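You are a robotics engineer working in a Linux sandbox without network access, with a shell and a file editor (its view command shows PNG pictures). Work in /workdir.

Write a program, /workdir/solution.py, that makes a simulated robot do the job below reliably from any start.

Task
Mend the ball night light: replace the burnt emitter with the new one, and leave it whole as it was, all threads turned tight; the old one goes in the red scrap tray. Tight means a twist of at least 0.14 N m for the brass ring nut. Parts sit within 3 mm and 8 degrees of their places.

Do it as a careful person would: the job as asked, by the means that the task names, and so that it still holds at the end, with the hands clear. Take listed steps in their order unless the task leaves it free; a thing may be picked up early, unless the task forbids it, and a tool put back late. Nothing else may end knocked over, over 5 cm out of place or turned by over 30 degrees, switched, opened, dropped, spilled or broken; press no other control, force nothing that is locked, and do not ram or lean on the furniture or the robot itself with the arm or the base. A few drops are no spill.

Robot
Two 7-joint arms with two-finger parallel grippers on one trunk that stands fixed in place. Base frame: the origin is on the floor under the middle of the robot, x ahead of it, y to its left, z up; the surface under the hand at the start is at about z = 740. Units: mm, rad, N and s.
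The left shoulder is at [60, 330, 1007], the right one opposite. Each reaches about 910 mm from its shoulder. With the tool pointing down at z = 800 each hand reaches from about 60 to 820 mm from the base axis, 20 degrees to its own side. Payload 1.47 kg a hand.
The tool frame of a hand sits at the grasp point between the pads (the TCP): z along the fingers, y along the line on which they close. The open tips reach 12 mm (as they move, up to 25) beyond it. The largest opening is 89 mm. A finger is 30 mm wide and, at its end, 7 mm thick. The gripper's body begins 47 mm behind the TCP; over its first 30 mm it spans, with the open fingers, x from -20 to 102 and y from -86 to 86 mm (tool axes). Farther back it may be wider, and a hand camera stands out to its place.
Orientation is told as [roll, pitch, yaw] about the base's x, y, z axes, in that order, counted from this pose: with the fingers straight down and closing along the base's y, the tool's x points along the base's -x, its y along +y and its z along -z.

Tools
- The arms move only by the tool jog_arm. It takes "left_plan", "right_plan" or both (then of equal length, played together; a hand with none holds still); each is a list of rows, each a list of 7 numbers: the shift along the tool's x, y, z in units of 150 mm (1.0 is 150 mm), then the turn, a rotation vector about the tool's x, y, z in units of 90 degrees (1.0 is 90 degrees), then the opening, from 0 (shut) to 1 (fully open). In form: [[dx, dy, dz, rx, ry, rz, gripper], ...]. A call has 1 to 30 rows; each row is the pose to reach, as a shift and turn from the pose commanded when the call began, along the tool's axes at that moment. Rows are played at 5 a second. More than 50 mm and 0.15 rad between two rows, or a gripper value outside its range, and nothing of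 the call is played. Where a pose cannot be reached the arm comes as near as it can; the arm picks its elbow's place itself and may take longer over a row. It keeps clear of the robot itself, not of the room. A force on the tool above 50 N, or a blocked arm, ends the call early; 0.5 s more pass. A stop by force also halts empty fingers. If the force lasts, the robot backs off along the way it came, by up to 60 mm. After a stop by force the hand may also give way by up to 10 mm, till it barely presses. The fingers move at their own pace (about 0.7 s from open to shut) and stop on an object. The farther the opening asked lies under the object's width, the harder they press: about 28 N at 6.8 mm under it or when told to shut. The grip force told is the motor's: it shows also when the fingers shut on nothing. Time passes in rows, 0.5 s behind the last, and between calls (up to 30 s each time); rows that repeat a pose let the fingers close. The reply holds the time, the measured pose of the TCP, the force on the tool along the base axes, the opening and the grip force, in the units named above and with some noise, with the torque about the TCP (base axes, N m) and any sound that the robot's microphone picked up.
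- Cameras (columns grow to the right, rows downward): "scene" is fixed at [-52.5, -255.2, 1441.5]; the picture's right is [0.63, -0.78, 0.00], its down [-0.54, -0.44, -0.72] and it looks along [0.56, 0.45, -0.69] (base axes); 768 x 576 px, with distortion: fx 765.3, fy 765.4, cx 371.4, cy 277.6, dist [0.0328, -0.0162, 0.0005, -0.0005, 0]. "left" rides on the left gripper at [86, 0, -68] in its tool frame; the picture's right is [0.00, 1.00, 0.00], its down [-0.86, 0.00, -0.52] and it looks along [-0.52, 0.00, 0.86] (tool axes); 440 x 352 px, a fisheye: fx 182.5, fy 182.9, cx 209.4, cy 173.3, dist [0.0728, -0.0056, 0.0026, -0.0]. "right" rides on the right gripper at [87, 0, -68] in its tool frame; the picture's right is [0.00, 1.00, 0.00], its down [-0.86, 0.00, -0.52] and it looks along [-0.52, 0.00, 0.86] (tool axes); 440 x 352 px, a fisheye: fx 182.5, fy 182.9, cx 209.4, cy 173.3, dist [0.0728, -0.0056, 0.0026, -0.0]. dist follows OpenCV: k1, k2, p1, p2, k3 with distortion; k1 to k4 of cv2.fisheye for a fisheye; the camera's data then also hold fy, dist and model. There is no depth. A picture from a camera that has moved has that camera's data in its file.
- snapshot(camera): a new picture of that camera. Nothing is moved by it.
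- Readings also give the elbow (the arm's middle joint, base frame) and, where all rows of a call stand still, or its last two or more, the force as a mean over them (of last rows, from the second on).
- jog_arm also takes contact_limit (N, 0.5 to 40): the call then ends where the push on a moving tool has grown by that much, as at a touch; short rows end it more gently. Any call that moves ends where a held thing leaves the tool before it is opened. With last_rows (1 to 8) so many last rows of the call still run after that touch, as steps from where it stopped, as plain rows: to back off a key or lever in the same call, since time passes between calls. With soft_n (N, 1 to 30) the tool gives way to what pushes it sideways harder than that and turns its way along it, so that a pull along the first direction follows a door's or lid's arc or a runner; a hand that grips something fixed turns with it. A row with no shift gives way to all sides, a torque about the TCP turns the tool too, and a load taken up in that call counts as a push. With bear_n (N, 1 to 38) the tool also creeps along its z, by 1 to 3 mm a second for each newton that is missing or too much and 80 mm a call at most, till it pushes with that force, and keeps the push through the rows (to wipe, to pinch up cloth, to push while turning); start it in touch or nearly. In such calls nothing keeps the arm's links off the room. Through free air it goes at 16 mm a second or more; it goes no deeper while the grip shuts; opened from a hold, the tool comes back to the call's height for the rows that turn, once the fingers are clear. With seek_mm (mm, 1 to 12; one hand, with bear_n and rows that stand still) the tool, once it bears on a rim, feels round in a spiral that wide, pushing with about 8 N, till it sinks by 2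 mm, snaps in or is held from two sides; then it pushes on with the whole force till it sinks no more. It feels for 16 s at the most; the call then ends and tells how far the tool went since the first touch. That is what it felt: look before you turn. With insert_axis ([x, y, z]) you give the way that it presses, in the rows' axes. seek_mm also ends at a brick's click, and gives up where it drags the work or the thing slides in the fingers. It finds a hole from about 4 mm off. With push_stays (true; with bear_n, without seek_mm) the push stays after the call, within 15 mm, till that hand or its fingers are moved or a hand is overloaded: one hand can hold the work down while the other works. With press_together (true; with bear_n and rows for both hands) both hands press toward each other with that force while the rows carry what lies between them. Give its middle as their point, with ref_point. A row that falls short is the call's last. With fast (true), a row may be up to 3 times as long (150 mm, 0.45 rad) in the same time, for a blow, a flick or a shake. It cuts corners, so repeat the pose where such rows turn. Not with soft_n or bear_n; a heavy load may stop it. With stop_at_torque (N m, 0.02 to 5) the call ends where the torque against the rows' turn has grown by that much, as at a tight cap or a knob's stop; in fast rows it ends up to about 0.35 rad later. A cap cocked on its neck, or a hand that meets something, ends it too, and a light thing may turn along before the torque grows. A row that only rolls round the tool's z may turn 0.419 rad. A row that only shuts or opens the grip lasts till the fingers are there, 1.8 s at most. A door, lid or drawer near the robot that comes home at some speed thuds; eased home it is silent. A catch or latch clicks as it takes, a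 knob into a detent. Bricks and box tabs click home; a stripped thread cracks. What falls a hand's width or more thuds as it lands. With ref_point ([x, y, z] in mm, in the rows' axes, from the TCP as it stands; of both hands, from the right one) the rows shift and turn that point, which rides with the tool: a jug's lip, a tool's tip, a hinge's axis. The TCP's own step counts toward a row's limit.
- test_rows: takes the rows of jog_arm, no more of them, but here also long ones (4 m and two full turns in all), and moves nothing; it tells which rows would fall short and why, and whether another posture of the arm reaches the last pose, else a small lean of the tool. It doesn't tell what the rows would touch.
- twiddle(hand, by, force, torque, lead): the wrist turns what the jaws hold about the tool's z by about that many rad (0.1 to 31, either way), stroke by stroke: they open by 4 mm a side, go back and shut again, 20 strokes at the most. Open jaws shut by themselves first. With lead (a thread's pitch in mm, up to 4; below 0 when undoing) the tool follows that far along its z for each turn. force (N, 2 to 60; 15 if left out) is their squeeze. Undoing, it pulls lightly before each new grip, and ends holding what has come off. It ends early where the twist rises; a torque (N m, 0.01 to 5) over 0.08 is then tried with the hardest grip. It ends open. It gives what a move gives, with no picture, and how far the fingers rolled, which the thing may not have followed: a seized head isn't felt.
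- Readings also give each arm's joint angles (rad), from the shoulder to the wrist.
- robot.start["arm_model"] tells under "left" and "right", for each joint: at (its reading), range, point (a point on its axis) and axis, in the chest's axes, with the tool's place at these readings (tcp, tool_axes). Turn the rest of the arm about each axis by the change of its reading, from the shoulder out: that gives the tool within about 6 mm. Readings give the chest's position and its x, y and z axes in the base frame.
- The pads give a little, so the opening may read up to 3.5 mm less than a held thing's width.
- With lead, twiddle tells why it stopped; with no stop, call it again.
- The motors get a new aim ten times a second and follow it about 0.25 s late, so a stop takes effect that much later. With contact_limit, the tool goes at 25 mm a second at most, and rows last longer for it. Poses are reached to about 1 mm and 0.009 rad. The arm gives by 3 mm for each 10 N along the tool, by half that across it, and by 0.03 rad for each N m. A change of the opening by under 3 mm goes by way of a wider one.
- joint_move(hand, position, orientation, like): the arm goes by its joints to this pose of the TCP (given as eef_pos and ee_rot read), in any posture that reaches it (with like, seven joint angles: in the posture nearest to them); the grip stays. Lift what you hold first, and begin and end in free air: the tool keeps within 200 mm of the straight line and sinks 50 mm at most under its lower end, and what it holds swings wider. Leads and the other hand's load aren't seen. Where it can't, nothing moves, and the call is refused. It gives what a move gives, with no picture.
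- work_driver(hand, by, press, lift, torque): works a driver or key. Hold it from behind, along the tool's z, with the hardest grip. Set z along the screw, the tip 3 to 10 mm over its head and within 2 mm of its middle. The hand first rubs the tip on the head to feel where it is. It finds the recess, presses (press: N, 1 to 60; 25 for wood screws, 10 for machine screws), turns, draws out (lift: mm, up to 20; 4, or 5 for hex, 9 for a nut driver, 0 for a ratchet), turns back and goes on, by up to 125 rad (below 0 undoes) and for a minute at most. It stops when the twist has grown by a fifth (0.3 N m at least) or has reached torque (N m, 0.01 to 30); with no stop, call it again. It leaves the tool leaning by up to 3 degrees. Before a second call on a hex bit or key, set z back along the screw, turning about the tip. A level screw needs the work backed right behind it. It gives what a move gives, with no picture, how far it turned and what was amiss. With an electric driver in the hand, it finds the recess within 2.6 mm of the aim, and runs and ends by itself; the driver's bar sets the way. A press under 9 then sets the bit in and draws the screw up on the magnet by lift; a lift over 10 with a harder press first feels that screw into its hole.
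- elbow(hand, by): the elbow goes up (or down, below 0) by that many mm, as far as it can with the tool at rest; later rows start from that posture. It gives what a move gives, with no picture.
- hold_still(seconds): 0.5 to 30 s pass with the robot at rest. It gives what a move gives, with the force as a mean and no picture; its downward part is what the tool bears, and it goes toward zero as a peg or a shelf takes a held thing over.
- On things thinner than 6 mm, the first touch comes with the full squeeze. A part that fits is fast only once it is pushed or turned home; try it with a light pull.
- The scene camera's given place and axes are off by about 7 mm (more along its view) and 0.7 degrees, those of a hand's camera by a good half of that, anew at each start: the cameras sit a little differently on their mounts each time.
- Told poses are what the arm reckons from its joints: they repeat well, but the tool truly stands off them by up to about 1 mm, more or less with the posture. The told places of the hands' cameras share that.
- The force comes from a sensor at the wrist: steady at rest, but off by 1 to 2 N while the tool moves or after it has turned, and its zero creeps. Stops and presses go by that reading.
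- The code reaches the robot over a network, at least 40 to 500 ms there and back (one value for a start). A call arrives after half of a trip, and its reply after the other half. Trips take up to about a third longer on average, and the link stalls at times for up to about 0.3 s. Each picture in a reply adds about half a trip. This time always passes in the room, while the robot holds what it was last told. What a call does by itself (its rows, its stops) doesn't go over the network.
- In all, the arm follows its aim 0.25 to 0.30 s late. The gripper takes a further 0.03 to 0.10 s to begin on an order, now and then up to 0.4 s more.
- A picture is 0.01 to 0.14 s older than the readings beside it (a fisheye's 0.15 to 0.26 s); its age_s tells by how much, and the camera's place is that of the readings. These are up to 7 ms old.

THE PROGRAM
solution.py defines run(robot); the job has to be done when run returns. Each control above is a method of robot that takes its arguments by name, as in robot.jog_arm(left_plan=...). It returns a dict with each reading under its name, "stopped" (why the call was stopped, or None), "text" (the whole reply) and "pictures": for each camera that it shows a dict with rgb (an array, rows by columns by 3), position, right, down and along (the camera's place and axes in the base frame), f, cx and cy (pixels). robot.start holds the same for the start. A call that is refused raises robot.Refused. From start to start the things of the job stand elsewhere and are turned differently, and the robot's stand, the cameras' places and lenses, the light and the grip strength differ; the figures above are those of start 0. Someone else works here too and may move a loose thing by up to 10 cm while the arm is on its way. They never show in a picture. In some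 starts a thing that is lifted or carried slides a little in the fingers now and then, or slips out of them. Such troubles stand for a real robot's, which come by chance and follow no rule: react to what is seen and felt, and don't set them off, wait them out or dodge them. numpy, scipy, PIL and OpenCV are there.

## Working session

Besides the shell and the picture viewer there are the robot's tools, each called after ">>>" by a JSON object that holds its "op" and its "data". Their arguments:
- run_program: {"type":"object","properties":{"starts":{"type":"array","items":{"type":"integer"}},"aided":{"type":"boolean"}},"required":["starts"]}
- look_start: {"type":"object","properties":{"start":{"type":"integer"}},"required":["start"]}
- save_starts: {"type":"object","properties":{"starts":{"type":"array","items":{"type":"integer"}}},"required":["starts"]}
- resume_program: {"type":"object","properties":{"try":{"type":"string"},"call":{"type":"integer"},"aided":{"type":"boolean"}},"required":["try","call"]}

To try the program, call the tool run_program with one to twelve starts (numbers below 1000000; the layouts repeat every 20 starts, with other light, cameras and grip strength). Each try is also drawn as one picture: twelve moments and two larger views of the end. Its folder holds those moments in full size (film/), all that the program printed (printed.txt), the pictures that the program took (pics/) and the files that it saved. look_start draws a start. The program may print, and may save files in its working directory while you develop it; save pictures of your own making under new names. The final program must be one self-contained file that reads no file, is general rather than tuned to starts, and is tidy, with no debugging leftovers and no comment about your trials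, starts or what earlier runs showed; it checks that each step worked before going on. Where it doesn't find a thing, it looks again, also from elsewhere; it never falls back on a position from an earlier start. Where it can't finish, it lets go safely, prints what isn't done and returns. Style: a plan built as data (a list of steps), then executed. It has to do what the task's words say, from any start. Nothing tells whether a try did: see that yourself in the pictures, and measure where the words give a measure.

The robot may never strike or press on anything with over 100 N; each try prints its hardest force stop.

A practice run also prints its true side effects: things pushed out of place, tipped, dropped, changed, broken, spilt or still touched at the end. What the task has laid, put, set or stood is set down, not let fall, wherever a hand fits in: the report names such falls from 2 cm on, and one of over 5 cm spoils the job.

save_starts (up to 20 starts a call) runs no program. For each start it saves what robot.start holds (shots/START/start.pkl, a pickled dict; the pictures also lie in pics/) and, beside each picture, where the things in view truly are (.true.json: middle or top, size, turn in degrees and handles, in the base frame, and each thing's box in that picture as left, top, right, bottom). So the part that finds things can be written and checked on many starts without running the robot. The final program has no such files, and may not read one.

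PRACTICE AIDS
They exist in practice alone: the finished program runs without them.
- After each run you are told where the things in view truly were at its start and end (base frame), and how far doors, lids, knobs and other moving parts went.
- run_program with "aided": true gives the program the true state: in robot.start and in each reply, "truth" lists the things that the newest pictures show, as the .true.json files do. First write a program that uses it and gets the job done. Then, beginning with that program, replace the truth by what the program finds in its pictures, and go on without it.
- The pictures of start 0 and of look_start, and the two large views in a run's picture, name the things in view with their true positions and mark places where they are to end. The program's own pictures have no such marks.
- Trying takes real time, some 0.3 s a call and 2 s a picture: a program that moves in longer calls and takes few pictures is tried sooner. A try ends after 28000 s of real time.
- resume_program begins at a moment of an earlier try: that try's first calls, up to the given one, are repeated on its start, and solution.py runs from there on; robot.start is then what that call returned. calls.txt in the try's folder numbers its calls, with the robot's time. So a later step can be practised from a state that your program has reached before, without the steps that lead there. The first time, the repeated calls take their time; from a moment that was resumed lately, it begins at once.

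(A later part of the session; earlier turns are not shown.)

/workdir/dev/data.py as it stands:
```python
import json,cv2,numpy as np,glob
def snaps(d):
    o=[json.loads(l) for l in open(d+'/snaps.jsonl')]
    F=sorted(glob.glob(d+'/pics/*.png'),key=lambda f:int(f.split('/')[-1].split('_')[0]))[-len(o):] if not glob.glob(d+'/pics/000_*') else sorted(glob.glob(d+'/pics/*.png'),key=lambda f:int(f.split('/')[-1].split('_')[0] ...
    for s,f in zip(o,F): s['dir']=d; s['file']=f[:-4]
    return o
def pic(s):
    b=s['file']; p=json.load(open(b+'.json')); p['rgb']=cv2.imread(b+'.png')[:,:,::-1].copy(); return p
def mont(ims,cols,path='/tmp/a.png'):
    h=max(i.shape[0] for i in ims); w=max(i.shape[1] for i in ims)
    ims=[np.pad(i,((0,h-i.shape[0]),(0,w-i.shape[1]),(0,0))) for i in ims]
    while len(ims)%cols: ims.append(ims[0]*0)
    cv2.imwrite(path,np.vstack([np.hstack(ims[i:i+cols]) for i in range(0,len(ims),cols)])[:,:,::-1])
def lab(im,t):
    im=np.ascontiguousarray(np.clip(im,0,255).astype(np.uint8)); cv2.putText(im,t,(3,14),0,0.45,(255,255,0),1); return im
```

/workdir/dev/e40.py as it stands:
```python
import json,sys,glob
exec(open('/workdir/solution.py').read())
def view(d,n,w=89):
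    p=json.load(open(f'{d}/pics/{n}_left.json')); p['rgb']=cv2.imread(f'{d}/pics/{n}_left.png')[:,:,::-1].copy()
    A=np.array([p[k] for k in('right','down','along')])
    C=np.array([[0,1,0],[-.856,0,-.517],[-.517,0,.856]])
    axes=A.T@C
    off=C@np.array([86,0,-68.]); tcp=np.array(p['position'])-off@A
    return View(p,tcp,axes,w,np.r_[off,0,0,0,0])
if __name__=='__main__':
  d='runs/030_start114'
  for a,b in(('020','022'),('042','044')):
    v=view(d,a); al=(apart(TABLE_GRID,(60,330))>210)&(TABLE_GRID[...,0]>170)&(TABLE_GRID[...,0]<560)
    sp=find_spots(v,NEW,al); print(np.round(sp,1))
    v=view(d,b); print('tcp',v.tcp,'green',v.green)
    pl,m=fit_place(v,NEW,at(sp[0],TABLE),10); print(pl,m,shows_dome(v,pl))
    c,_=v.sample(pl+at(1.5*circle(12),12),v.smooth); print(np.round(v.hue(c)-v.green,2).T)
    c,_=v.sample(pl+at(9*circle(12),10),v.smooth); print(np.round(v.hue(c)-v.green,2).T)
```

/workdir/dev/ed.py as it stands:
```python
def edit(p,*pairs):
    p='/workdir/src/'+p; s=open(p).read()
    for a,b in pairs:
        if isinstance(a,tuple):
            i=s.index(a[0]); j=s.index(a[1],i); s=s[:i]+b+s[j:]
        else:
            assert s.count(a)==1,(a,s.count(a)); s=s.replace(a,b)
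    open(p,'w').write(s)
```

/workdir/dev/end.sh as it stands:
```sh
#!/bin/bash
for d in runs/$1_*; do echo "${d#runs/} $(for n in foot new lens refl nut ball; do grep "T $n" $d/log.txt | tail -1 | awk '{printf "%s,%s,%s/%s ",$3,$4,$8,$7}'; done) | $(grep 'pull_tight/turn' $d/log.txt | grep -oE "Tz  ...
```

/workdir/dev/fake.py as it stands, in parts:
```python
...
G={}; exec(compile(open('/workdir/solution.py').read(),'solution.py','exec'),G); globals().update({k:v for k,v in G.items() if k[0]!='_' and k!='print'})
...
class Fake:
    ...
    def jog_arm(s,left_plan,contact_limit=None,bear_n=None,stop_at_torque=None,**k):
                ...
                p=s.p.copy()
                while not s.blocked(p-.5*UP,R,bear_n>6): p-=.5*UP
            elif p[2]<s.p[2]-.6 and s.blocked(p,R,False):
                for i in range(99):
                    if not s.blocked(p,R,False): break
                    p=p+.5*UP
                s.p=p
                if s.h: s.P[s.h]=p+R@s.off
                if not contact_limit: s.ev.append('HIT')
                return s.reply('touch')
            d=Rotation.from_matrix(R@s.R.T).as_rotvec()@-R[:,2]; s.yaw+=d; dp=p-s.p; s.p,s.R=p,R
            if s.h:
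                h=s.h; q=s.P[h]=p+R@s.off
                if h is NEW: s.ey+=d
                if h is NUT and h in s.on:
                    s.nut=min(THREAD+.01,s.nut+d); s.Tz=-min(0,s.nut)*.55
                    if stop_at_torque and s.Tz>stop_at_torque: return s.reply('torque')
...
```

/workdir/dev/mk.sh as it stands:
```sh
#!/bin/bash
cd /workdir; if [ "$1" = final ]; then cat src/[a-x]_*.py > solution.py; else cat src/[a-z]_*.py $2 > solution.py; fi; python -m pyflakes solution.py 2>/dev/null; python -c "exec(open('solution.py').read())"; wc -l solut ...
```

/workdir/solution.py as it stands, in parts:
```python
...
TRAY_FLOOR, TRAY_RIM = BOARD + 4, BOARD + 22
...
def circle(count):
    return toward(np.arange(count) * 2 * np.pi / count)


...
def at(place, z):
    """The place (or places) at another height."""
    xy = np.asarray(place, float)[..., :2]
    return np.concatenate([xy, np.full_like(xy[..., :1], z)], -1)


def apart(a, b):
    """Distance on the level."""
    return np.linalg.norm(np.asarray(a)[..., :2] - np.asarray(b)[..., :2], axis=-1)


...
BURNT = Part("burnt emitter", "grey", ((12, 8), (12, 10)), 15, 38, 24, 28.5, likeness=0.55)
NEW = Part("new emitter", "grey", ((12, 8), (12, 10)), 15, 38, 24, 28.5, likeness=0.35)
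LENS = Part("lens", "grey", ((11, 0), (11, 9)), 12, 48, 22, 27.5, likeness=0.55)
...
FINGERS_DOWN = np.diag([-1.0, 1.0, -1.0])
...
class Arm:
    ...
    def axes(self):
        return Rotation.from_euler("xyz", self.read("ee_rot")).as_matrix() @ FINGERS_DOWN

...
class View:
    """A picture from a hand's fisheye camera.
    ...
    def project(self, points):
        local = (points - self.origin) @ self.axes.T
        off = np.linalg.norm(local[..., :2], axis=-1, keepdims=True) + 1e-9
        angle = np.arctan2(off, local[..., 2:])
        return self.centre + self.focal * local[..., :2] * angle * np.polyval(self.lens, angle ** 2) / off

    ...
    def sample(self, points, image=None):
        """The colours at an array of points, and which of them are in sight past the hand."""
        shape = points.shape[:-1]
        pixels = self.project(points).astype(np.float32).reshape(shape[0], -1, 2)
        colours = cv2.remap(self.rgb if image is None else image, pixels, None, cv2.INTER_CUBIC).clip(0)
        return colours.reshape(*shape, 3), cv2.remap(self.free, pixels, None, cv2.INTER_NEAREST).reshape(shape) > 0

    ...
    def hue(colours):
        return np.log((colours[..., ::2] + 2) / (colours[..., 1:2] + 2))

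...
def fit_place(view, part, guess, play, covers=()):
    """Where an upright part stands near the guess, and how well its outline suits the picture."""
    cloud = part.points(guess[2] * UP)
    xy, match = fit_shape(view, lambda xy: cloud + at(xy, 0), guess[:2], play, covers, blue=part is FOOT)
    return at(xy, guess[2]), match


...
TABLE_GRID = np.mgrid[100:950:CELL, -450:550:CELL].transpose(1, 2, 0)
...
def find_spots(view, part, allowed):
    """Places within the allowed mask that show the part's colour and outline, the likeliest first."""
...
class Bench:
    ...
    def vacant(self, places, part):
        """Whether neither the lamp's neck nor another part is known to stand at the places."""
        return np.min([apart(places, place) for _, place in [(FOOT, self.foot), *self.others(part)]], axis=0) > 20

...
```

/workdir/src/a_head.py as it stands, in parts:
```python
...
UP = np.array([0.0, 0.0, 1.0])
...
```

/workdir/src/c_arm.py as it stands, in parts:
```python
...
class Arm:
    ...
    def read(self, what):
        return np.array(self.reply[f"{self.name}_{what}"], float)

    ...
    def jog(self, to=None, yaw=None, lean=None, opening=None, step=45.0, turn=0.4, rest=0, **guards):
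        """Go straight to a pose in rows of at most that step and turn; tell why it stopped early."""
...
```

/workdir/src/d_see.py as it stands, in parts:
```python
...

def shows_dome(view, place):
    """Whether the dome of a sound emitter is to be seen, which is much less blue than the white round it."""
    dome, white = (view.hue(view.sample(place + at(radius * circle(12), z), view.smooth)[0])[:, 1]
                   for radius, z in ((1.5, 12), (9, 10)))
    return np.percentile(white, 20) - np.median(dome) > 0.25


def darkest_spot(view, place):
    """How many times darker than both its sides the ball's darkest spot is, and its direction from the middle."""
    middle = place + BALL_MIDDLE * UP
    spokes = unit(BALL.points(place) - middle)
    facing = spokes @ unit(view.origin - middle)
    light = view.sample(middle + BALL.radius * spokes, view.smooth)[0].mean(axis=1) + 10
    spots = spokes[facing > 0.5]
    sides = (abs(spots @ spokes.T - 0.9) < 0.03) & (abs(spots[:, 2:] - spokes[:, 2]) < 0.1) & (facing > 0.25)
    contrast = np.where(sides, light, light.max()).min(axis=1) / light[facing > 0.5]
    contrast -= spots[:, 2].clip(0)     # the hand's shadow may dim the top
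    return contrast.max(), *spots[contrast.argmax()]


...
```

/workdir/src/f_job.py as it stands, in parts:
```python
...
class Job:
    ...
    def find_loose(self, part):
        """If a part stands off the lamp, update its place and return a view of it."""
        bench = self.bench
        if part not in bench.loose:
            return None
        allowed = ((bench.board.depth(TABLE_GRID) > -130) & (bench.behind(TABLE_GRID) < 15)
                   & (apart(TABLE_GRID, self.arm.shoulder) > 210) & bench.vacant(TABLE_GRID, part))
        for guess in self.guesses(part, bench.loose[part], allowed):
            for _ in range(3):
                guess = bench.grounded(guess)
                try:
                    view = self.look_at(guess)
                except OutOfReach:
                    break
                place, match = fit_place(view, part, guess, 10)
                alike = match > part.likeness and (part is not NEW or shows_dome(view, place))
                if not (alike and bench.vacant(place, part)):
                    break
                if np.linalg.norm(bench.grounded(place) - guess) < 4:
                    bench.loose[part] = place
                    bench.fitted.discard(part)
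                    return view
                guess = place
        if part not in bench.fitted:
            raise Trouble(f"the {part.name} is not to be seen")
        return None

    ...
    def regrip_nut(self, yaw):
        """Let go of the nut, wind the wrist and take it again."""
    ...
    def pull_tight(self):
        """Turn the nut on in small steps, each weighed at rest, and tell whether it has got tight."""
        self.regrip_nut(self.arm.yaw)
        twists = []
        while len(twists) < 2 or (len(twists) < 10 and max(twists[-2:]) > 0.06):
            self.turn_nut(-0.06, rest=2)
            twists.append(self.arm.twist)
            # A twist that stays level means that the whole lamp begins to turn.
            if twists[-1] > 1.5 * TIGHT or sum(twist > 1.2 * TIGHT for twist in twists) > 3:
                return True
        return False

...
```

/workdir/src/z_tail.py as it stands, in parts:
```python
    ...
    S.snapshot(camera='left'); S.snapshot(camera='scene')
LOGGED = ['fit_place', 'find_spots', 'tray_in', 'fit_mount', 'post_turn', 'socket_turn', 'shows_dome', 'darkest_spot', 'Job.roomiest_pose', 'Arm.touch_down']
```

```bash
cd /workdir && python - <<'E'
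exec(open('/workdir/dev/ed.py').read())
edit('f_job.py',('''        self.regrip_nut(self.arm.yaw)
        twists = []
''','''        self.regrip_nut(self.arm.yaw)
        self.arm.jog(self.arm.aim - 1.2 * UP)       # a light push keeps the lamp from turning along
        twists = []
'''))
E
export OMP_NUM_THREADS=1; dev/mk.sh; (seq 0 3 | xargs -P2 -I{} python dev/fake.py {} {} 0.012) 2>&1 | cut -c1-220;  python dev/fake.py 112 112 0.012 | cut -c1-100; sed -n '/## put back the lens/,$p' /tmp/fk112_112/log.txt | grep '# fit_place  lens\|!!\|grip' | cut -c1-120 | head -12; cat /tmp/fk112_112/printed.txt | cut -c1-100 | head -3
```

```text
1313 solution.py
1 1 OK 502 305 50 1 4  ['HIT'] 
0 0 OK 483 302 52 1 8  ['HIT'] 
3 3 OK 485 291 44 1 3  ['HIT'] 
2 2 OK 515 321 58 1 5  ['HIT'] 
112 112 FAIL 614 442 151 7 4 [378, 573, 465] [] (['move lens', 'move lens', 'slip burnt emitter'], [
    # fit_place  lens [ 421.4 -122.2  748. ] -> [ 421.3 -122.   748. ] 0.48
    # fit_place  lens [ 422. -122.  748.] -> [ 421.  -122.1  748. ] 0.87
    # fit_place  lens [456. 122. 748.] -> [457.4 116.2 748. ] 0.40
    # fit_place  lens [330. 158. 748.] -> [329.  151.9 748. ] 0.35
    # fit_place  lens [434. 258. 748.] -> [432.5 251.5 748. ] 0.38
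    # fit_place  lens [408. 260. 748.] -> [410.4 262.3 748. ] 0.42
    # fit_place  lens [326. 134. 748.] -> [326.3 135.  748. ] 0.32
    # fit_place  lens [406. 222. 748.] -> [408.  216.6 748. ] 0.43
    # fit_place  lens [348. 142. 748.] -> [346.1 145.9 748. ] 0.28
    # fit_place  lens [ 421.  -122.1  748. ] -> [ 421.3 -121.9  748. ] 0.53
    # fit_place  lens [408.  216.6 762.5] -> [410.3 212.5 762.5] 0.37
    # fit_place  lens [410.4 262.3 748. ] -> [410.2 264.8 748. ] 0.15
Could not put the burnt emitter in the scrap tray: the part has slipped out
Could not put back the lens: the lens is not to be seen
Could not put back the lens: the lens is not to be seen
```

```bash
cd /workdir && sed -i "s/if not contact_limit: s.ev.append('HIT')/if not contact_limit and abs(row[2])*150>1.5: s.ev.append('HIT')/" dev/fake.py && cat > /tmp/dbg.py <<'E'
import sys; sys.path.insert(0,'/workdir/dev'); sys.argv=['x']
import fake,os,cv2,numpy as np,io,contextlib
os.chdir('/tmp/fk112_112')
F=fake.Fake(112,112,0.012); ims=[]; o=F.snapshot
def snap(camera):
    r=o(camera)
    if camera=='left': ims.append((F.calls,r['pictures']['left']['rgb']))
    return r
F.snapshot=snap
with contextlib.redirect_stdout(io.StringIO()): fake.G['run'](F)
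print(F.ev,{p.name:np.round(q) for p,q in F.P.items()},F.b.tray,F.b.foot)
import re
L=open('log.txt').read().split('## put back the lens')[1]
ks=[int(k) for k in re.findall(r'^(\d+) snap',L,re.M)][:4]
cv2.imwrite('/tmp/a.png',np.hstack([im for k,im in ims if k in ks])[:,:,::-1])
print('\n'.join(l[:130] for l in L.split('\n') if '!!' in l or 'pick/grip' in l))
E
OMP_NUM_THREADS=1 python /tmp/dbg.py
```

```text
['move ball', 'move lens', 'move lens', 'slip burnt emitter'] {'ball': array([340., 119., 748.]), 'burnt emitter': array([416., 202., 786.]), 'lens': array([468., -74., 752.]), 'ring nut': array([426., 318., 748.]), 'reflector': array([446.,  92., 748.]), 'new emitter': array([416., 203., 786.])} Oblong(middle=array([467.3, -74.1]), yaw=5.331820971904542, half=array([45., 35.])) [416.1 202.7 748. ]
## !! Could not put back the lens: the lens is not to be seen
## !! Could not put back the lens: the lens is not to be seen
316 lay_on/pick/grip  l t465 421.2,-121.9,775.5 r -0,-0,0.504 F 0,0,0 Tz 0 w 24 g 0.1 j7 0.0,0.0,0.0,0.0,0.0,0.0,-1.7  
## !! Could not put back the lens: nothing is felt under the hand
## !! Could not put back the lens: the lens is not between the fingers
## !! Could not put back the lens: the lens is not between the fingers
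## !! Could not put back the lens: the lens is not between the fingers
## !! Not done: put back the lens; put back the reflector; screw the ring nut tight; snap on the ball; take the hand clear
```

```bash
cd /workdir && grep -l 'burnt emitter in the scrap tray: stopped' runs/0*/printed.txt; cat > dev/e46.py <<'E'
import json,sys,glob,pickle
sys.path.insert(0,'dev')
import data
exec(open('/workdir/solution.py').read())
out=[]
for d in sorted(glob.glob('runs/029_*')+glob.glob('runs/035_*')):
    for s in data.snaps(d):
        if s['cam']!='left' or 'file' not in s or not s['tag'].endswith('find_tray/look_at'): continue
        b=s['T'].get('burnt')
        if not (b and b[5]<760 and s['w']>60): continue
        p=data.pic(s); axes=Rotation.from_euler('xyz',s['rot']).as_matrix()@FINGERS_DOWN
        v=View(p,np.array(s['tcp']),axes,s['w'],np.array(s['mount']))
        pl,m=fit_place(v,BURNT,at(b,TRAY_FLOOR),10)
        h=lambda r,z:np.median(v.hue(v.sample(pl+at(r*circle(12),z),v.smooth)[0])-v.green,axis=0).round(2)
        l=lambda r,z:v.sample(pl+at(r*circle(12),z),v.smooth)[0].mean().round()
        sp=find_spots(v,BURNT,apart(TABLE_GRID,b)<40)
        print(d[5:],round(m,2),h(1.5,12),h(7,10),h(11,10),l(1.5,12),l(7,10),l(11,10),len(sp))
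        c=v.project(pl+6*UP).astype(int); out.append(cv2.resize(p['rgb'][c[1]-20:c[1]+20,c[0]-20:c[0]+20],None,fx=4,fy=4,interpolation=cv2.INTER_CUBIC)); break
data.mont(out[:16],8)
E
dev/mk.sh final; OMP_NUM_THREADS=1 python dev/e46.py
```

```text
runs/026_start47/printed.txt
1220 solution.py
029_start112 1.0 [0.54 0.09] [ 0.68 -0.14] [0.5 0.1] 30.0 51.0 172.0 1
029_start132 1.0 [0.53 0.07] [ 0.74 -0.2 ] [0.5 0.1] 22.0 34.0 123.0 1
029_start80 0.95 [ 0.86 -0.02] [ 0.63 -0.07] [0.52 0.08] 7.0 30.0 75.0 1
029_start82 1.0 [0.57 0.09] [0.47 0.07] [0.44 0.12] 22.0 85.0 151.0 1
029_start83 0.97 [ 0.69 -0.01] [0.41 0.13] [0.4  0.17] 15.0 138.0 188.0 1
029_start84 0.98 [0.53 0.11] [0.43 0.16] [0.44 0.17] 22.0 158.0 155.0 0
029_start85 1.0 [0.53 0.06] [0.49 0.07] [0.45 0.13] 21.0 99.0 168.0 1
029_start86 0.93 [0.82 0.13] [0.44 0.13] [0.44 0.13] 4.0 68.0 95.0 0
029_start87 0.8 [0.53 0.08] [0.48 0.11] [0.49 0.11] 11.0 52.0 61.0 1
029_start88 0.97 [0.69 0.09] [0.43 0.13] [0.43 0.14] 11.0 116.0 146.0 1
029_start93 1.0 [0.73 0.03] [ 0.75 -0.16] [0.52 0.1 ] 6.0 18.0 52.0 1
029_start96 1.0 [0.67 0.13] [0.42 0.13] [0.41 0.15] 12.0 106.0 154.0 1
035_start100 1.0 [0.58 0.04] [0.59 0.  ] [0.48 0.12] 24.0 65.0 155.0 1
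035_start101 1.0 [0.49 0.06] [ 0.83 -0.49] [0.54 0.03] 23.0 25.0 86.0 0
035_start102 1.0 [ 0.55 -0.02] [0.45 0.1 ] [0.45 0.14] 18.0 90.0 149.0 1
035_start103 1.0 [0.57 0.08] [0.43 0.11] [0.43 0.13] 16.0 99.0 162.0 1
035_start104 1.0 [0.53 0.14] [0.45 0.15] [0.45 0.15] 18.0 124.0 144.0 1
035_start105 0.88 [0.64 0.07] [0.47 0.1 ] [0.47 0.12] 10.0 66.0 119.0 1
035_start106 1.0 [0.67 0.08] [0.42 0.15] [0.42 0.16] 10.0 129.0 141.0 1
035_start107 0.98 [0.57 0.11] [0.43 0.13] [0.44 0.14] 17.0 111.0 156.0 1
035_start114 0.98 [ 0.69 -0.03] [ 0.79 -0.35] [0.54 0.06] 17.0 37.0 101.0 0
035_start152 1.0 [0.52 0.11] [ 0.72 -0.18] [0.5 0.1] 33.0 48.0 163.0 1
035_start85 1.0 [0.64 0.07] [0.45 0.1 ] [0.44 0.13] 22.0 115.0 188.0 1
035_start89 1.0 [0.64 0.17] [0.47 0.12] [0.44 0.17] 7.0 55.0 92.0 1
```

View /tmp/a.png

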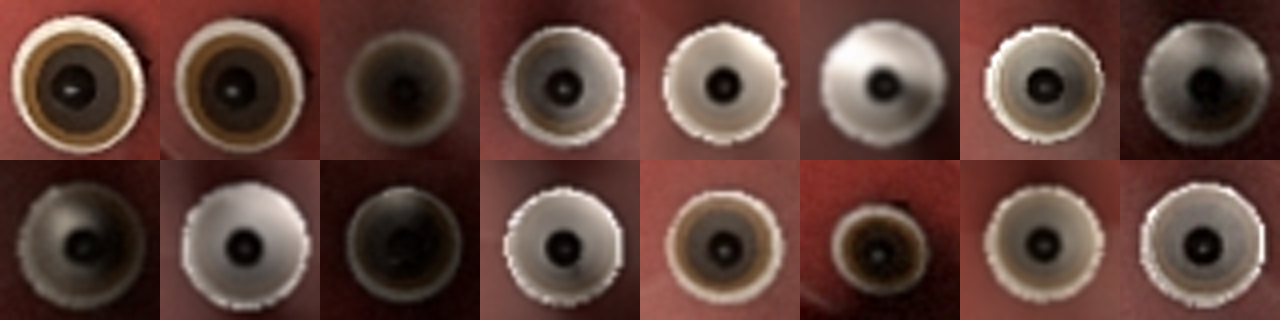

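```bash
cd /workdir && python - <<'E'
exec(open('/workdir/dev/ed.py').read())
s=open('src/d_see.py').read(); a=s.index('def shows_dome'); b=s.index('def darkest_spot')
open('src/d_see.py','w').write(s[:a]+'''def middle_suits(view, part, place):
    """Tell the small parts apart: the new emitter's middle is yellow, the lens's neither that nor burnt black."""
    middle, rim = (view.sample(place + at(radius * circle(12), z), view.smooth)[0]
                   for radius, z in ((1.5, 12), (10.5, 10)))
    yellow = np.percentile(view.hue(rim)[:, 1], 20) - np.median(view.hue(middle)[:, 1]) > 0.25
    black = middle.mean() < 0.45 * rim.mean()
    return {NEW: yellow, LENS: not (yellow or black)}.get(part, True)


'''+s[b:])
edit('f_job.py',('''                alike = match > part.likeness and (part is not NEW or shows_dome(view, place))
                if not (alike and bench.vacant(place, part)):
''','''                if not (match > part.likeness and middle_suits(view, part, place) and bench.vacant(place, part)):
'''))
edit('z_tail.py',("'shows_dome'","'middle_suits'"))
E
cat > dev/e47.py <<'E'
import json,sys,glob
sys.path.insert(0,'dev')
import data
exec(open('/workdir/solution.py').read())
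P={'new':NEW,'burnt':BURNT,'lens':LENS}
res={}
for d in sorted(glob.glob('runs/02[1689]_*')+glob.glob('runs/035_*')):
    for s in data.snaps(d):
        if s['cam']!='left' or 'file' not in s or not s['T'] or not s['tag'].endswith(('find_loose/look_at','find_tray/look_at')) or s['w']<60: continue
        p=data.pic(s); axes=Rotation.from_euler('xyz',s['rot']).as_matrix()@FINGERS_DOWN
        g=np.array(s['tcp'])+50*axes[:,0]
        n,t=min(s['T'].items(),key=lambda kv:apart(kv[1],g)+99*(kv[0] not in P))
        if apart(t,g)>35 or n not in P or t[5]>770: continue
        v=View(p,np.array(s['tcp']),axes,s['w'],np.array(s['mount']))
        pl,m=fit_place(v,P[n],at(t,t[5]),10)
        mid,rim=(v.sample(pl+at(r*circle(12),z),v.smooth)[0] for r,z in((1.5,12),(10.5,10)))
        res.setdefault(n,[]).append((m,np.percentile(v.hue(rim)[:,1],20)-np.median(v.hue(mid)[:,1]),mid.mean()/rim.mean(),middle_suits(v,NEW,pl),middle_suits(v,LENS,pl)))
for n,r in res.items(): r=np.array(r,float); print(n,len(r),'min',r.min(0).round(2),'max',r.max(0).round(2))
E
dev/mk.sh final; OMP_NUM_THREADS=1 python dev/e47.py; sed -i 's/shows_dome(v,pl)/middle_suits(v,NEW,pl)/' dev/e40.py; python dev/e40.py | grep 'True\|False'
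```

```text
1221 solution.py
new 141 min [0.92 0.56 0.47 1.   0.  ] max [1.   1.37 1.   1.   0.  ]
burnt 75 min [ 0.55 -0.23  0.04  0.    0.  ] max [1.   0.14 0.35 0.   0.  ]
lens 74 min [ 0.68 -0.11  1.11  0.    1.  ] max [ 1.   -0.05  1.4   0.    1.  ]
[ 242.1639275  -196.59979882  740.        ] 1.0 True
[ 242.07652394 -196.5480486   740.        ] 1.0 True
```

```bash
cd /workdir && export OMP_NUM_THREADS=1; dev/mk.sh; (seq 100 139 | xargs -P2 -I{} python dev/fake.py {} {} 0.012) 2>&1 | cut -c1-220 > /tmp/fk.txt; grep -c OK /tmp/fk.txt; grep -v 'OK.*\[\] $' /tmp/fk.txt
```

```text
1314 solution.py
40
```

```bash
cd /workdir && sed -i 's/middle.mean() < 0.45 \* rim.mean()/middle.mean() < 0.6 * rim.mean()/' src/d_see.py && dev/mk.sh
```

```text
1314 solution.py
```

>>> {"op": "run_program", "data": {"starts": [108,109,110,111,113,115,116,117,118,119,172,85], "aided": true}}

```text
start 108: the program ran to its end; ended at 508 s after 284 calls; force stops 0; side effects: none; picture: runs/036_start108/film.png
truly, at the start (base frame, mm): night light foot middle [501.0, 27.0, 770.0], turned -113.0 degrees; silver reflector middle [501.0, 27.0, 803.0], turned -113.0 degrees; new emitter middle [281.0, -39.0, 747.0], turned 59.0 degrees; brass ring nut middle [501.0, 27.0, 783.0], turned -113.0 degrees; night light ball middle [501.0, 27.0, 834.0], turned -113.0 degrees; red scrap tray top [401.0, -133.0, 752.0], turned -35.0 degrees; red scrap tray middle [401.0, -133.0, 759.0], turned -35.0 degrees; green project board middle [447.0, 79.0, 748.0], turned -92.0 degrees; night light leaflet middle [735.0, 99.0, 873.0], turned -79.0 degrees
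truly, at the end (base frame, mm): night light foot middle [501.0, 27.0, 770.0], turned -113.0 degrees; silver reflector middle [502.0, 27.0, 803.0], turned -113.0 degrees; brass ring nut middle [501.0, 27.0, 783.0], turned -16.0 degrees; night light ball middle [502.0, 27.0, 834.0], turned -113.0 degrees; burnt emitter middle [402.0, -133.0, 759.0], turned -98.0 degrees; red scrap tray top [401.0, -134.0, 752.0], turned -35.0 degrees; green project board middle [447.0, 79.0, 748.0], turned -92.0 degrees; night light leaflet middle [735.0, 99.0, 873.0], turned -79.0 degrees; red scrap tray middle [401.0, -134.0, 759.0], turned -35.0 degrees
The night light is mended.

start 109: the program ran to its end; ended at 503 s after 267 calls; force stops 0; side effects: none; picture: runs/036_start109/film.png
truly, at the start (base frame, mm): night light foot middle [375.0, 98.0, 770.0], turned -100.0 degrees; silver reflector middle [375.0, 98.0, 803.0], turned -100.0 degrees; new emitter middle [502.0, 88.0, 755.0], turned 22.0 degrees; brass ring nut middle [375.0, 98.0, 783.0], turned -100.0 degrees; night light ball middle [375.0, 98.0, 834.0], turned -100.0 degrees; red scrap tray top [373.0, -114.0, 752.0], turned -35.0 degrees; red scrap tray middle [373.0, -114.0, 759.0], turned -35.0 degrees; green project board middle [428.0, 101.0, 748.0], turned -92.0 degrees; night light leaflet middle [687.0, 103.0, 873.0], turned -92.0 degrees
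truly, at the end (base frame, mm): night light foot middle [375.0, 99.0, 770.0], turned -100.0 degrees; silver reflector middle [375.0, 99.0, 803.0], turned -99.0 degrees; brass ring nut middle [375.0, 99.0, 783.0], turned 1.0 degrees; night light ball middle [375.0, 99.0, 834.0], turned -101.0 degrees; burnt emitter middle [373.0, -113.0, 759.0], turned -85.0 degrees; red scrap tray top [373.0, -114.0, 752.0], turned -35.0 degrees; green project board middle [428.0, 101.0, 748.0], turned -92.0 degrees; red scrap tray middle [373.0, -114.0, 759.0], turned -35.0 degrees; night light leaflet middle [687.0, 103.0, 873.0], turned -92.0 degrees
The night light is mended.

start 110: the program ran to its end; ended at 586 s after 328 calls; force stops 0; side effects: none; picture: runs/036_start110/film.png
truly, at the start (base frame, mm): night light foot middle [436.0, 117.0, 770.0], turned -149.0 degrees; silver reflector middle [436.0, 117.0, 803.0], turned -149.0 degrees; new emitter middle [322.0, -148.0, 747.0], turned -23.0 degrees; brass ring nut middle [436.0, 117.0, 783.0], turned -149.0 degrees; night light ball middle [436.0, 117.0, 834.0], turned -149.0 degrees; red scrap tray top [422.0, -137.0, 752.0], turned 24.0 degrees; red scrap tray middle [422.0, -137.0, 759.0], turned 24.0 degrees; green project board middle [466.0, 88.0, 748.0], turned -90.0 degrees; night light leaflet middle [764.0, -35.0, 873.0], turned -86.0 degrees
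truly, at the end (base frame, mm): night light foot middle [435.0, 117.0, 770.0], turned -149.0 degrees; silver reflector middle [435.0, 117.0, 803.0], turned -149.0 degrees; brass ring nut middle [435.0, 117.0, 783.0], turned -54.0 degrees; night light ball middle [435.0, 117.0, 834.0], turned -149.0 degrees; burnt emitter middle [422.0, -137.0, 759.0], turned -80.0 degrees; red scrap tray top [423.0, -137.0, 752.0], turned 24.0 degrees; green project board middle [467.0, 88.0, 748.0], turned -90.0 degrees; red scrap tray middle [423.0, -137.0, 759.0], turned 24.0 degrees; night light leaflet middle [764.0, -35.0, 873.0], turned -86.0 degrees
Could not unscrew the ring nut: stopped in row 4 (left hand): the held thing left the tool
The night light is mended.

start 111: the program ran to its end; ended at 442 s after 270 calls; force stops 0; side effects: none; picture: runs/036_start111/film.png
truly, at the start (base frame, mm): night light foot middle [455.0, 65.0, 770.0], turned -102.0 degrees; silver reflector middle [455.0, 65.0, 803.0], turned -102.0 degrees; new emitter middle [336.0, 48.0, 755.0], turned -126.0 degrees; brass ring nut middle [455.0, 65.0, 783.0], turned -102.0 degrees; night light ball middle [455.0, 65.0, 834.0], turned -102.0 degrees; red scrap tray top [462.0, -82.0, 752.0], turned -90.0 degrees; green project board middle [412.0, 108.0, 748.0], turned -90.0 degrees; red scrap tray middle [462.0, -82.0, 759.0], turned -90.0 degrees; night light leaflet middle [681.0, 126.0, 873.0], turned -93.0 degrees
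truly, at the end (base frame, mm): night light foot middle [454.0, 65.0, 770.0], turned -102.0 degrees; silver reflector middle [454.0, 65.0, 803.0], turned -102.0 degrees; brass ring nut middle [454.0, 65.0, 783.0], turned 2.0 degrees; night light ball middle [454.0, 65.0, 834.0], turned -102.0 degrees; burnt emitter middle [462.0, -81.0, 759.0], turned -142.0 degrees; red scrap tray top [462.0, -82.0, 752.0], turned -90.0 degrees; green project board middle [412.0, 108.0, 748.0], turned -90.0 degrees; red scrap tray middle [462.0, -82.0, 759.0], turned -90.0 degrees; night light leaflet middle [681.0, 126.0, 873.0], turned -93.0 degrees
The night light is mended.

start 113: the program ran to its end; ended at 474 s after 281 calls; force stops 0; side effects: none; picture: runs/036_start113/film.png
truly, at the start (base frame, mm): night light foot middle [442.0, 135.0, 770.0], turned -72.0 degrees; silver reflector middle [442.0, 135.0, 803.0], turned -72.0 degrees; new emitter middle [298.0, 64.0, 747.0], turned 176.0 degrees; brass ring nut middle [442.0, 135.0, 783.0], turned -72.0 degrees; night light ball middle [442.0, 135.0, 834.0], turned -72.0 degrees; red scrap tray top [408.0, -99.0, 752.0], turned -179.0 degrees; red scrap tray middle [408.0, -99.0, 759.0], turned -179.0 degrees; green project board middle [473.0, 123.0, 748.0], turned -90.0 degrees
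truly, at the end (base frame, mm): night light foot middle [442.0, 135.0, 770.0], turned -72.0 degrees; silver reflector middle [441.0, 135.0, 803.0], turned -70.0 degrees; brass ring nut middle [442.0, 135.0, 783.0], turned 33.0 degrees; night light ball middle [441.0, 135.0, 834.0], turned -72.0 degrees; burnt emitter middle [408.0, -99.0, 759.0], turned -27.0 degrees; red scrap tray top [408.0, -99.0, 752.0], turned -179.0 degrees; green project board middle [473.0, 123.0, 748.0], turned -90.0 degrees; red scrap tray middle [408.0, -99.0, 759.0], turned -179.0 degrees; night light leaflet middle [743.0, 87.0, 873.0], turned -100.0 degrees
The night light is mended.

start 115: the program ran to its end; ended at 472 s after 267 calls; force stops 0; side effects: none; picture: runs/036_start115/film.png
truly, at the start (base frame, mm): night light foot middle [366.0, 93.0, 770.0], turned -74.0 degrees; silver reflector middle [366.0, 93.0, 803.0], turned -74.0 degrees; new emitter middle [460.0, 97.0, 755.0], turned 131.0 degrees; brass ring nut middle [366.0, 93.0, 783.0], turned -74.0 degrees; night light ball middle [366.0, 93.0, 834.0], turned -74.0 degrees; red scrap tray top [360.0, -162.0, 752.0], turned -82.0 degrees; green project board middle [413.0, 62.0, 748.0], turned -94.0 degrees; red scrap tray middle [360.0, -162.0, 759.0], turned -82.0 degrees; night light leaflet middle [718.0, 166.0, 873.0], turned -100.0 degrees
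truly, at the end (base frame, mm): night light foot middle [366.0, 93.0, 770.0], turned -74.0 degrees; silver reflector middle [366.0, 93.0, 803.0], turned -73.0 degrees; brass ring nut middle [366.0, 93.0, 783.0], turned 27.0 degrees; night light ball middle [366.0, 93.0, 834.0], turned -74.0 degrees; burnt emitter middle [360.0, -162.0, 759.0], turned -101.0 degrees; red scrap tray top [360.0, -162.0, 752.0], turned -82.0 degrees; green project board middle [413.0, 62.0, 748.0], turned -94.0 degrees; red scrap tray middle [360.0, -162.0, 759.0], turned -82.0 degrees; night light leaflet middle [718.0, 166.0, 873.0], turned -100.0 degrees
The night light is mended.

start 116: the program ran to its end; ended at 526 s after 304 calls; force stops 0; side effects: none; picture: runs/036_start116/film.png
truly, at the start (base frame, mm): night light foot middle [533.0, 97.0, 770.0], turned -57.0 degrees; silver reflector middle [533.0, 97.0, 803.0], turned -57.0 degrees; new emitter middle [619.0, 4.0, 755.0], turned -93.0 degrees; brass ring nut middle [533.0, 97.0, 783.0], turned -57.0 degrees; night light ball middle [533.0, 97.0, 834.0], turned -57.0 degrees; red scrap tray top [559.0, -110.0, 752.0], turned -32.0 degrees; red scrap tray middle [559.0, -110.0, 759.0], turned -32.0 degrees; green project board middle [570.0, 90.0, 748.0], turned -85.0 degrees
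truly, at the end (base frame, mm): night light foot middle [533.0, 97.0, 770.0], turned -57.0 degrees; silver reflector middle [533.0, 97.0, 803.0], turned -57.0 degrees; brass ring nut middle [533.0, 97.0, 783.0], turned 42.0 degrees; night light ball middle [533.0, 97.0, 834.0], turned -58.0 degrees; burnt emitter middle [560.0, -110.0, 759.0], turned -49.0 degrees; red scrap tray top [559.0, -110.0, 752.0], turned -32.0 degrees; green project board middle [570.0, 90.0, 748.0], turned -85.0 degrees; red scrap tray middle [559.0, -110.0, 759.0], turned -32.0 degrees; night light leaflet middle [893.0, 15.0, 873.0], turned -104.0 degrees
Could not put back the reflector: the reflector does not go home
The night light is mended.

start 117: the program ran to its end; ended at 457 s after 268 calls; force stops 0; side effects: none; picture: runs/036_start117/film.png
truly, at the start (base frame, mm): night light foot middle [459.0, 121.0, 770.0], turned -147.0 degrees; silver reflector middle [459.0, 121.0, 803.0], turned -147.0 degrees; new emitter middle [417.0, 18.0, 755.0], turned -160.0 degrees; brass ring nut middle [459.0, 121.0, 783.0], turned -147.0 degrees; night light ball middle [459.0, 121.0, 834.0], turned -147.0 degrees; red scrap tray top [306.0, -75.0, 752.0], turned -170.0 degrees; red scrap tray middle [306.0, -75.0, 759.0], turned -170.0 degrees; green project board middle [429.0, 79.0, 748.0], turned -94.0 degrees; night light leaflet middle [738.0, 119.0, 873.0], turned -92.0 degrees
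truly, at the end (base frame, mm): night light foot middle [458.0, 122.0, 770.0], turned -147.0 degrees; silver reflector middle [458.0, 122.0, 803.0], turned -148.0 degrees; brass ring nut middle [458.0, 122.0, 783.0], turned -47.0 degrees; night light ball middle [458.0, 122.0, 834.0], turned -147.0 degrees; burnt emitter middle [307.0, -75.0, 759.0], turned -92.0 degrees; red scrap tray top [307.0, -75.0, 752.0], turned -170.0 degrees; green project board middle [429.0, 79.0, 748.0], turned -94.0 degrees; night light leaflet middle [738.0, 119.0, 873.0], turned -92.0 degrees; red scrap tray middle [307.0, -75.0, 759.0], turned -170.0 degrees
The night light is mended.

start 118: the program ran to its end; ended at 498 s after 300 calls; force stops 0; side effects: none; picture: runs/036_start118/film.png
truly, at the start (base frame, mm): night light foot middle [449.0, 61.0, 770.0], turned -77.0 degrees; silver reflector middle [449.0, 61.0, 803.0], turned -77.0 degrees; new emitter middle [554.0, 30.0, 755.0], turned 138.0 degrees; brass ring nut middle [449.0, 61.0, 783.0], turned -77.0 degrees; night light ball middle [449.0, 61.0, 834.0], turned -77.0 degrees; red scrap tray top [504.0, -81.0, 752.0], turned -107.0 degrees; red scrap tray middle [504.0, -81.0, 759.0], turned -107.0 degrees; green project board middle [464.0, 66.0, 748.0], turned -85.0 degrees; night light leaflet middle [773.0, 163.0, 873.0], turned -103.0 degrees
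truly, at the end (base frame, mm): night light foot middle [449.0, 62.0, 770.0], turned -77.0 degrees; silver reflector middle [449.0, 62.0, 803.0], turned -77.0 degrees; brass ring nut middle [449.0, 62.0, 783.0], turned 22.0 degrees; night light ball middle [449.0, 62.0, 834.0], turned -76.0 degrees; burnt emitter middle [504.0, -81.0, 759.0], turned -137.0 degrees; red scrap tray top [505.0, -81.0, 752.0], turned -107.0 degrees; green project board middle [464.0, 66.0, 748.0], turned -85.0 degrees; red scrap tray middle [505.0, -81.0, 759.0], turned -107.0 degrees; night light leaflet middle [773.0, 163.0, 873.0], turned -103.0 degrees
Could not snap on the ball: the ball has not snapped on
The night light is mended.

start 119: the program ran to its end; ended at 495 s after 272 calls; force stops 0; side effects: none; picture: runs/036_start119/film.png
truly, at the start (base frame, mm): night light foot middle [428.0, 118.0, 770.0], turned -69.0 degrees; silver reflector middle [428.0, 118.0, 803.0], turned -69.0 degrees; new emitter middle [359.0, -102.0, 755.0], turned -48.0 degrees; brass ring nut middle [428.0, 118.0, 783.0], turned -69.0 degrees; night light ball middle [428.0, 118.0, 834.0], turned -69.0 degrees; red scrap tray top [481.0, -84.0, 752.0], turned -113.0 degrees; red scrap tray middle [481.0, -84.0, 759.0], turned -113.0 degrees; green project board middle [457.0, 74.0, 748.0], turned -98.0 degrees; night light leaflet middle [750.0, -73.0, 873.0], turned -88.0 degrees
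truly, at the end (base frame, mm): night light foot middle [427.0, 119.0, 770.0], turned -71.0 degrees; silver reflector middle [427.0, 119.0, 803.0], turned -56.0 degrees; brass ring nut middle [427.0, 119.0, 783.0], turned 29.0 degrees; night light ball middle [427.0, 119.0, 834.0], turned -69.0 degrees; burnt emitter middle [481.0, -85.0, 759.0], turned -136.0 degrees; red scrap tray top [481.0, -85.0, 752.0], turned -113.0 degrees; green project board middle [457.0, 74.0, 748.0], turned -98.0 degrees; red scrap tray middle [481.0, -85.0, 759.0], turned -113.0 degrees; night light leaflet middle [750.0, -73.0, 873.0], turned -88.0 degrees
The night light is mended.

start 172: the program ran to its end; ended at 760 s after 371 calls; force stops 0; side effects: none; picture: runs/036_start172/film.png
truly, at the start (base frame, mm): night light foot middle [708.0, 32.0, 770.0], turned -128.0 degrees; silver reflector middle [708.0, 32.0, 803.0], turned -128.0 degrees; new emitter middle [582.0, -75.0, 751.0], turned 117.0 degrees; brass ring nut middle [708.0, 32.0, 783.0], turned -128.0 degrees; night light ball middle [708.0, 32.0, 834.0], turned -128.0 degrees; red scrap tray top [700.0, -171.0, 752.0], turned 89.0 degrees; red scrap tray middle [700.0, -171.0, 759.0], turned 89.0 degrees; green project board middle [718.0, 39.0, 748.0], turned -92.0 degrees
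truly, at the end (base frame, mm): night light foot middle [691.0, 40.0, 770.0], turned -128.0 degrees; silver reflector middle [691.0, 40.0, 803.0], turned -123.0 degrees; brass ring nut middle [691.0, 40.0, 783.0], turned -27.0 degrees; night light ball middle [691.0, 40.0, 834.0], turned -128.0 degrees; burnt emitter middle [704.0, -171.0, 759.0], turned -161.0 degrees; red scrap tray top [700.0, -170.0, 752.0], turned 89.0 degrees; green project board middle [718.0, 39.0, 748.0], turned -92.0 degrees; red scrap tray middle [700.0, -170.0, 759.0], turned 89.0 degrees; night light leaflet middle [1029.0, 123.0, 873.0], turned -74.0 degrees
Could not plug in the new emitter: the new emitter does not go home
Could not put back the lens: the lens has slid in the fingers
The night light is mended.

start 85: the program ran to its end; ended at 527 s after 268 calls; force stops 0; side effects: none; picture: runs/036_start85/film.png
truly, at the start (base frame, mm): night light foot middle [408.0, 99.0, 770.0], turned -109.0 degrees; silver reflector middle [408.0, 99.0, 803.0], turned -109.0 degrees; new emitter middle [316.0, -144.0, 755.0], turned -91.0 degrees; brass ring nut middle [408.0, 99.0, 783.0], turned -109.0 degrees; night light ball middle [408.0, 99.0, 834.0], turned -109.0 degrees; red scrap tray top [416.0, -34.0, 752.0], turned 139.0 degrees; red scrap tray middle [416.0, -34.0, 759.0], turned 139.0 degrees; night light leaflet middle [706.0, 143.0, 873.0], turned -78.0 degrees; green project board middle [379.0, 62.0, 748.0], turned -91.0 degrees
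truly, at the end (base frame, mm): night light foot middle [408.0, 98.0, 770.0], turned -109.0 degrees; silver reflector middle [408.0, 98.0, 803.0], turned -109.0 degrees; brass ring nut middle [408.0, 98.0, 783.0], turned -10.0 degrees; night light ball middle [408.0, 98.0, 834.0], turned -109.0 degrees; burnt emitter middle [417.0, -34.0, 759.0], turned -98.0 degrees; red scrap tray top [417.0, -34.0, 752.0], turned 139.0 degrees; green project board middle [379.0, 62.0, 748.0], turned -91.0 degrees; red scrap tray middle [417.0, -34.0, 759.0], turned 139.0 degrees; night light leaflet middle [706.0, 143.0, 873.0], turned -78.0 degrees
The night light is mended.
```

```bash
cd /workdir; dev/mk.sh final; dev/end.sh 036; for s in 116 118 172; do echo == $s; grep -B11 '## !! Could' runs/036_start$s/log.txt | grep -v '/travel ' | sed 's/ j7 [-0-9.,]*//; s/ r [-0-9.,]*//; s/ g [0-9.]*//; s/{.contact_limit.: .}//' | cut -c1-140; done
```

```text
1221 solution.py
036_start108 501,27,786/0 502,27,795/0 502,27,784/0 501,27,775/0 502,27,814/0  | .15 .17 .21 .24 .27 
036_start109 375,99,748/0 375,99,786/0 375,98,795/0 375,99,784/0 375,99,775/0 375,99,814/0  | .14 .16 .21 .23 
036_start110 435,117,748/0 435,117,786/0 436,117,795/0 435,117,784/0 435,117,775/0 435,117,814/0  | .14 .16 .19 .16 .02 .17 
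036_start111 454,65,748/0 454,65,786/0 454,65,795/0 454,65,784/0 454,65,775/0 454,65,814/0  | .15 .18 .21 
036_start113 442,135,786/0 442,135,796/0 441,135,784/0 442,135,775/0 441,135,814/0  | .13 .15 .18 .22 
036_start115 366,93,748/0 366,93,786/0 366,93,796/0 366,93,784/0 366,93,775/0 366,93,814/0  | .14 .17 .2 .24 
036_start116 533,97,786/0 533,97,796/0 533,97,784/0 533,97,775/0 533,97,814/0  | .14 .18 .2 .16 .0 .24 
036_start117 458,122,748/0 458,122,786/0 458,121,795/0 458,122,784/0 458,122,775/0 458,122,814/0  | .11 .15 .18 .23 .26 
036_start118 449,62,748/0 449,62,786/0 448,62,796/0 449,62,784/0 449,62,775/0 449,62,814/0  | .13 .16 .18 .22 
036_start119 427,119,748/0 427,119,786/0 427,119,796/0 427,119,784/0 427,119,775/0 427,119,814/0  | .15 .16 .2 .23 
036_start172 691,40,748/0 691,40,786/0 691,40,796/0 691,40,784/0 691,40,775/0 691,40,814/0  | .14 .17 .19 .22 
036_start85 408,98,748/0 408,98,786/0 408,98,796/0 408,98,784/0 408,98,775/0 408,98,814/0  | .16 .18 .21 .25 
== 116
177 snap  lay_on/set_on/find_lamp
      T reflector 533 97 850 -57 0 830
    # fit_place  foot [532.9  97.2 748. ] -> [532.9  97.  748. ] 1.00
    # fit_place  reflector [533.2  97.1 835. ] -> [531.4  94.4 835. ] 0.41
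179 lay_on/set_on/lower/touch_down/descend  l t312 532.6,96.4,825.1 F 0.1,-0.1,-0.3 Tz -0.01 w 30.7  
180 lay_on/set_on/lower/touch_down  l t314.1 532.5,96.5,818.5 F -0.2,0.2,-0.3 Tz -0.01 w 30.7  ['stopped in row 7 (left hand): the force on 
181 lay_on/set_on/lower/touch_down  l t315.4 532.9,96.6,817.6 F -0.2,0.1,0.2 Tz 0.01 w 30.7  ['stopped in row 3 (left hand): the force on th
    # touch_down  [532.6  96.7 813.4] -> 4.20
## !! Could not put back the reflector: the reflector does not go home
== 118
259 snap  snap_on/set_on/find_lamp
      T ball 448 61 871 -77 10 847
    # fit_place  foot [449.   61.6 748. ] -> [449.5  61.8 748. ] 1.00
    # fit_place  ball [449.1  61.5 847.9] -> [450.9  62.7 847.9] 0.71
261 snap_on/set_on/lower/touch_down/descend  l t441.4 449.2,61.9,858.4 F 0.1,0.1,0.2 Tz 0.01 w 39.2  
262 snap_on/set_on/lower/touch_down  l t443.3 449.8,61.6,851.6 F 0.2,-0.4,0.8 Tz -0.01 w 39.2  ['stopped in row 7 (left hand): the force on 
263 snap_on/set_on/lower/touch_down  l t444.5 449.9,61.5,851.2 F 0.2,0.1,0.2 Tz 0.0 w 39.2  ['stopped in row 3 (left hand): the force on the
    # touch_down  [449.4  61.7 846.2] -> 5.00
264 snap_on/press  l t447.1 450.6,60.8,843.2 F 0.4,-0.4,8.2 Tz 0.0 w 39.2 {'bear_n': 7.2} 
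265 snap_on/press  l t447.9 450.5,60.9,843.4 F 2.2,-1.8,3.1 Tz 0.0 w 39.2  
## !! Could not snap on the ball: the ball has not snapped on
== 172
158 snap  plug_in/set_on/find_lamp
      T new 691 40 827 170 1 819
    # fit_place  foot [691.  40. 748.] -> [690.7  39.7 748. ] 1.00
    # fit_place  new [690.6  39.6 818.6] -> [690.3  39.5 818.6] 0.97
160 plug_in/set_on/lower/touch_down/descend  l t343.7 691.2,39.7,825.4 F -0.3,0,0 Tz 0.01 w 23.8  
161 plug_in/set_on/lower/touch_down  l t346.2 691.3,39.7,817.9 F 0.5,-0.3,-0.4 Tz 0.0 w 23.8  ['stopped in row 8 (left hand): the force on t
162 plug_in/set_on/lower/touch_down  l t347.7 691.3,39.7,818 F 0.1,-0.2,0.1 Tz 0.0 w 23.8  ['stopped in row 3 (left hand): the force on the 
    # touch_down  [691.   40.  813.4] -> 4.60
163 plug_in/press  l t350.7 691.6,39.7,817.2 F -3.5,1.5,9.8 Tz -0.02 w 23.8 {'bear_n': 10.0} 
164 plug_in/press  l t351.9 691.5,39.7,817.3 F -1,0.7,6.1 Tz -0.02 w 23.8  
## !! Could not plug in the new emitter: the new emitter does not go home
--
    # roomiest_pose  lens [746.4 260.9 748. ] -> [746.4 260.9 775.5] 1.20 [-0. -0.]
225 lay_on/pick/descend  l t464.3 745.8,260.6,775.5 F 0.2,0,0.2 Tz 0.0 w 41.7  
226 lay_on/pick/grip  l t466.2 745.8,260.5,775.6 F 0.2,0,0.1 Tz 0.01 w 21.8  
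227 lay_on/pick/lift/comes_free  l t468.2 745.7,260.8,785.6 F -0.2,-0.1,-0.1 Tz 0.0 w 21.8  
230 snap  lay_on/set_on/find_lamp
      T lens 690 40 839 -110 2 833
    # fit_place  foot [691.   39.8 748. ] -> [691.3  40.3 748. ] 1.00
    # fit_place  lens [690.8  40.3 827.7] -> [694.1  44.  827.7] 0.76
## !! Could not put back the lens: the lens has slid in the fingers
```

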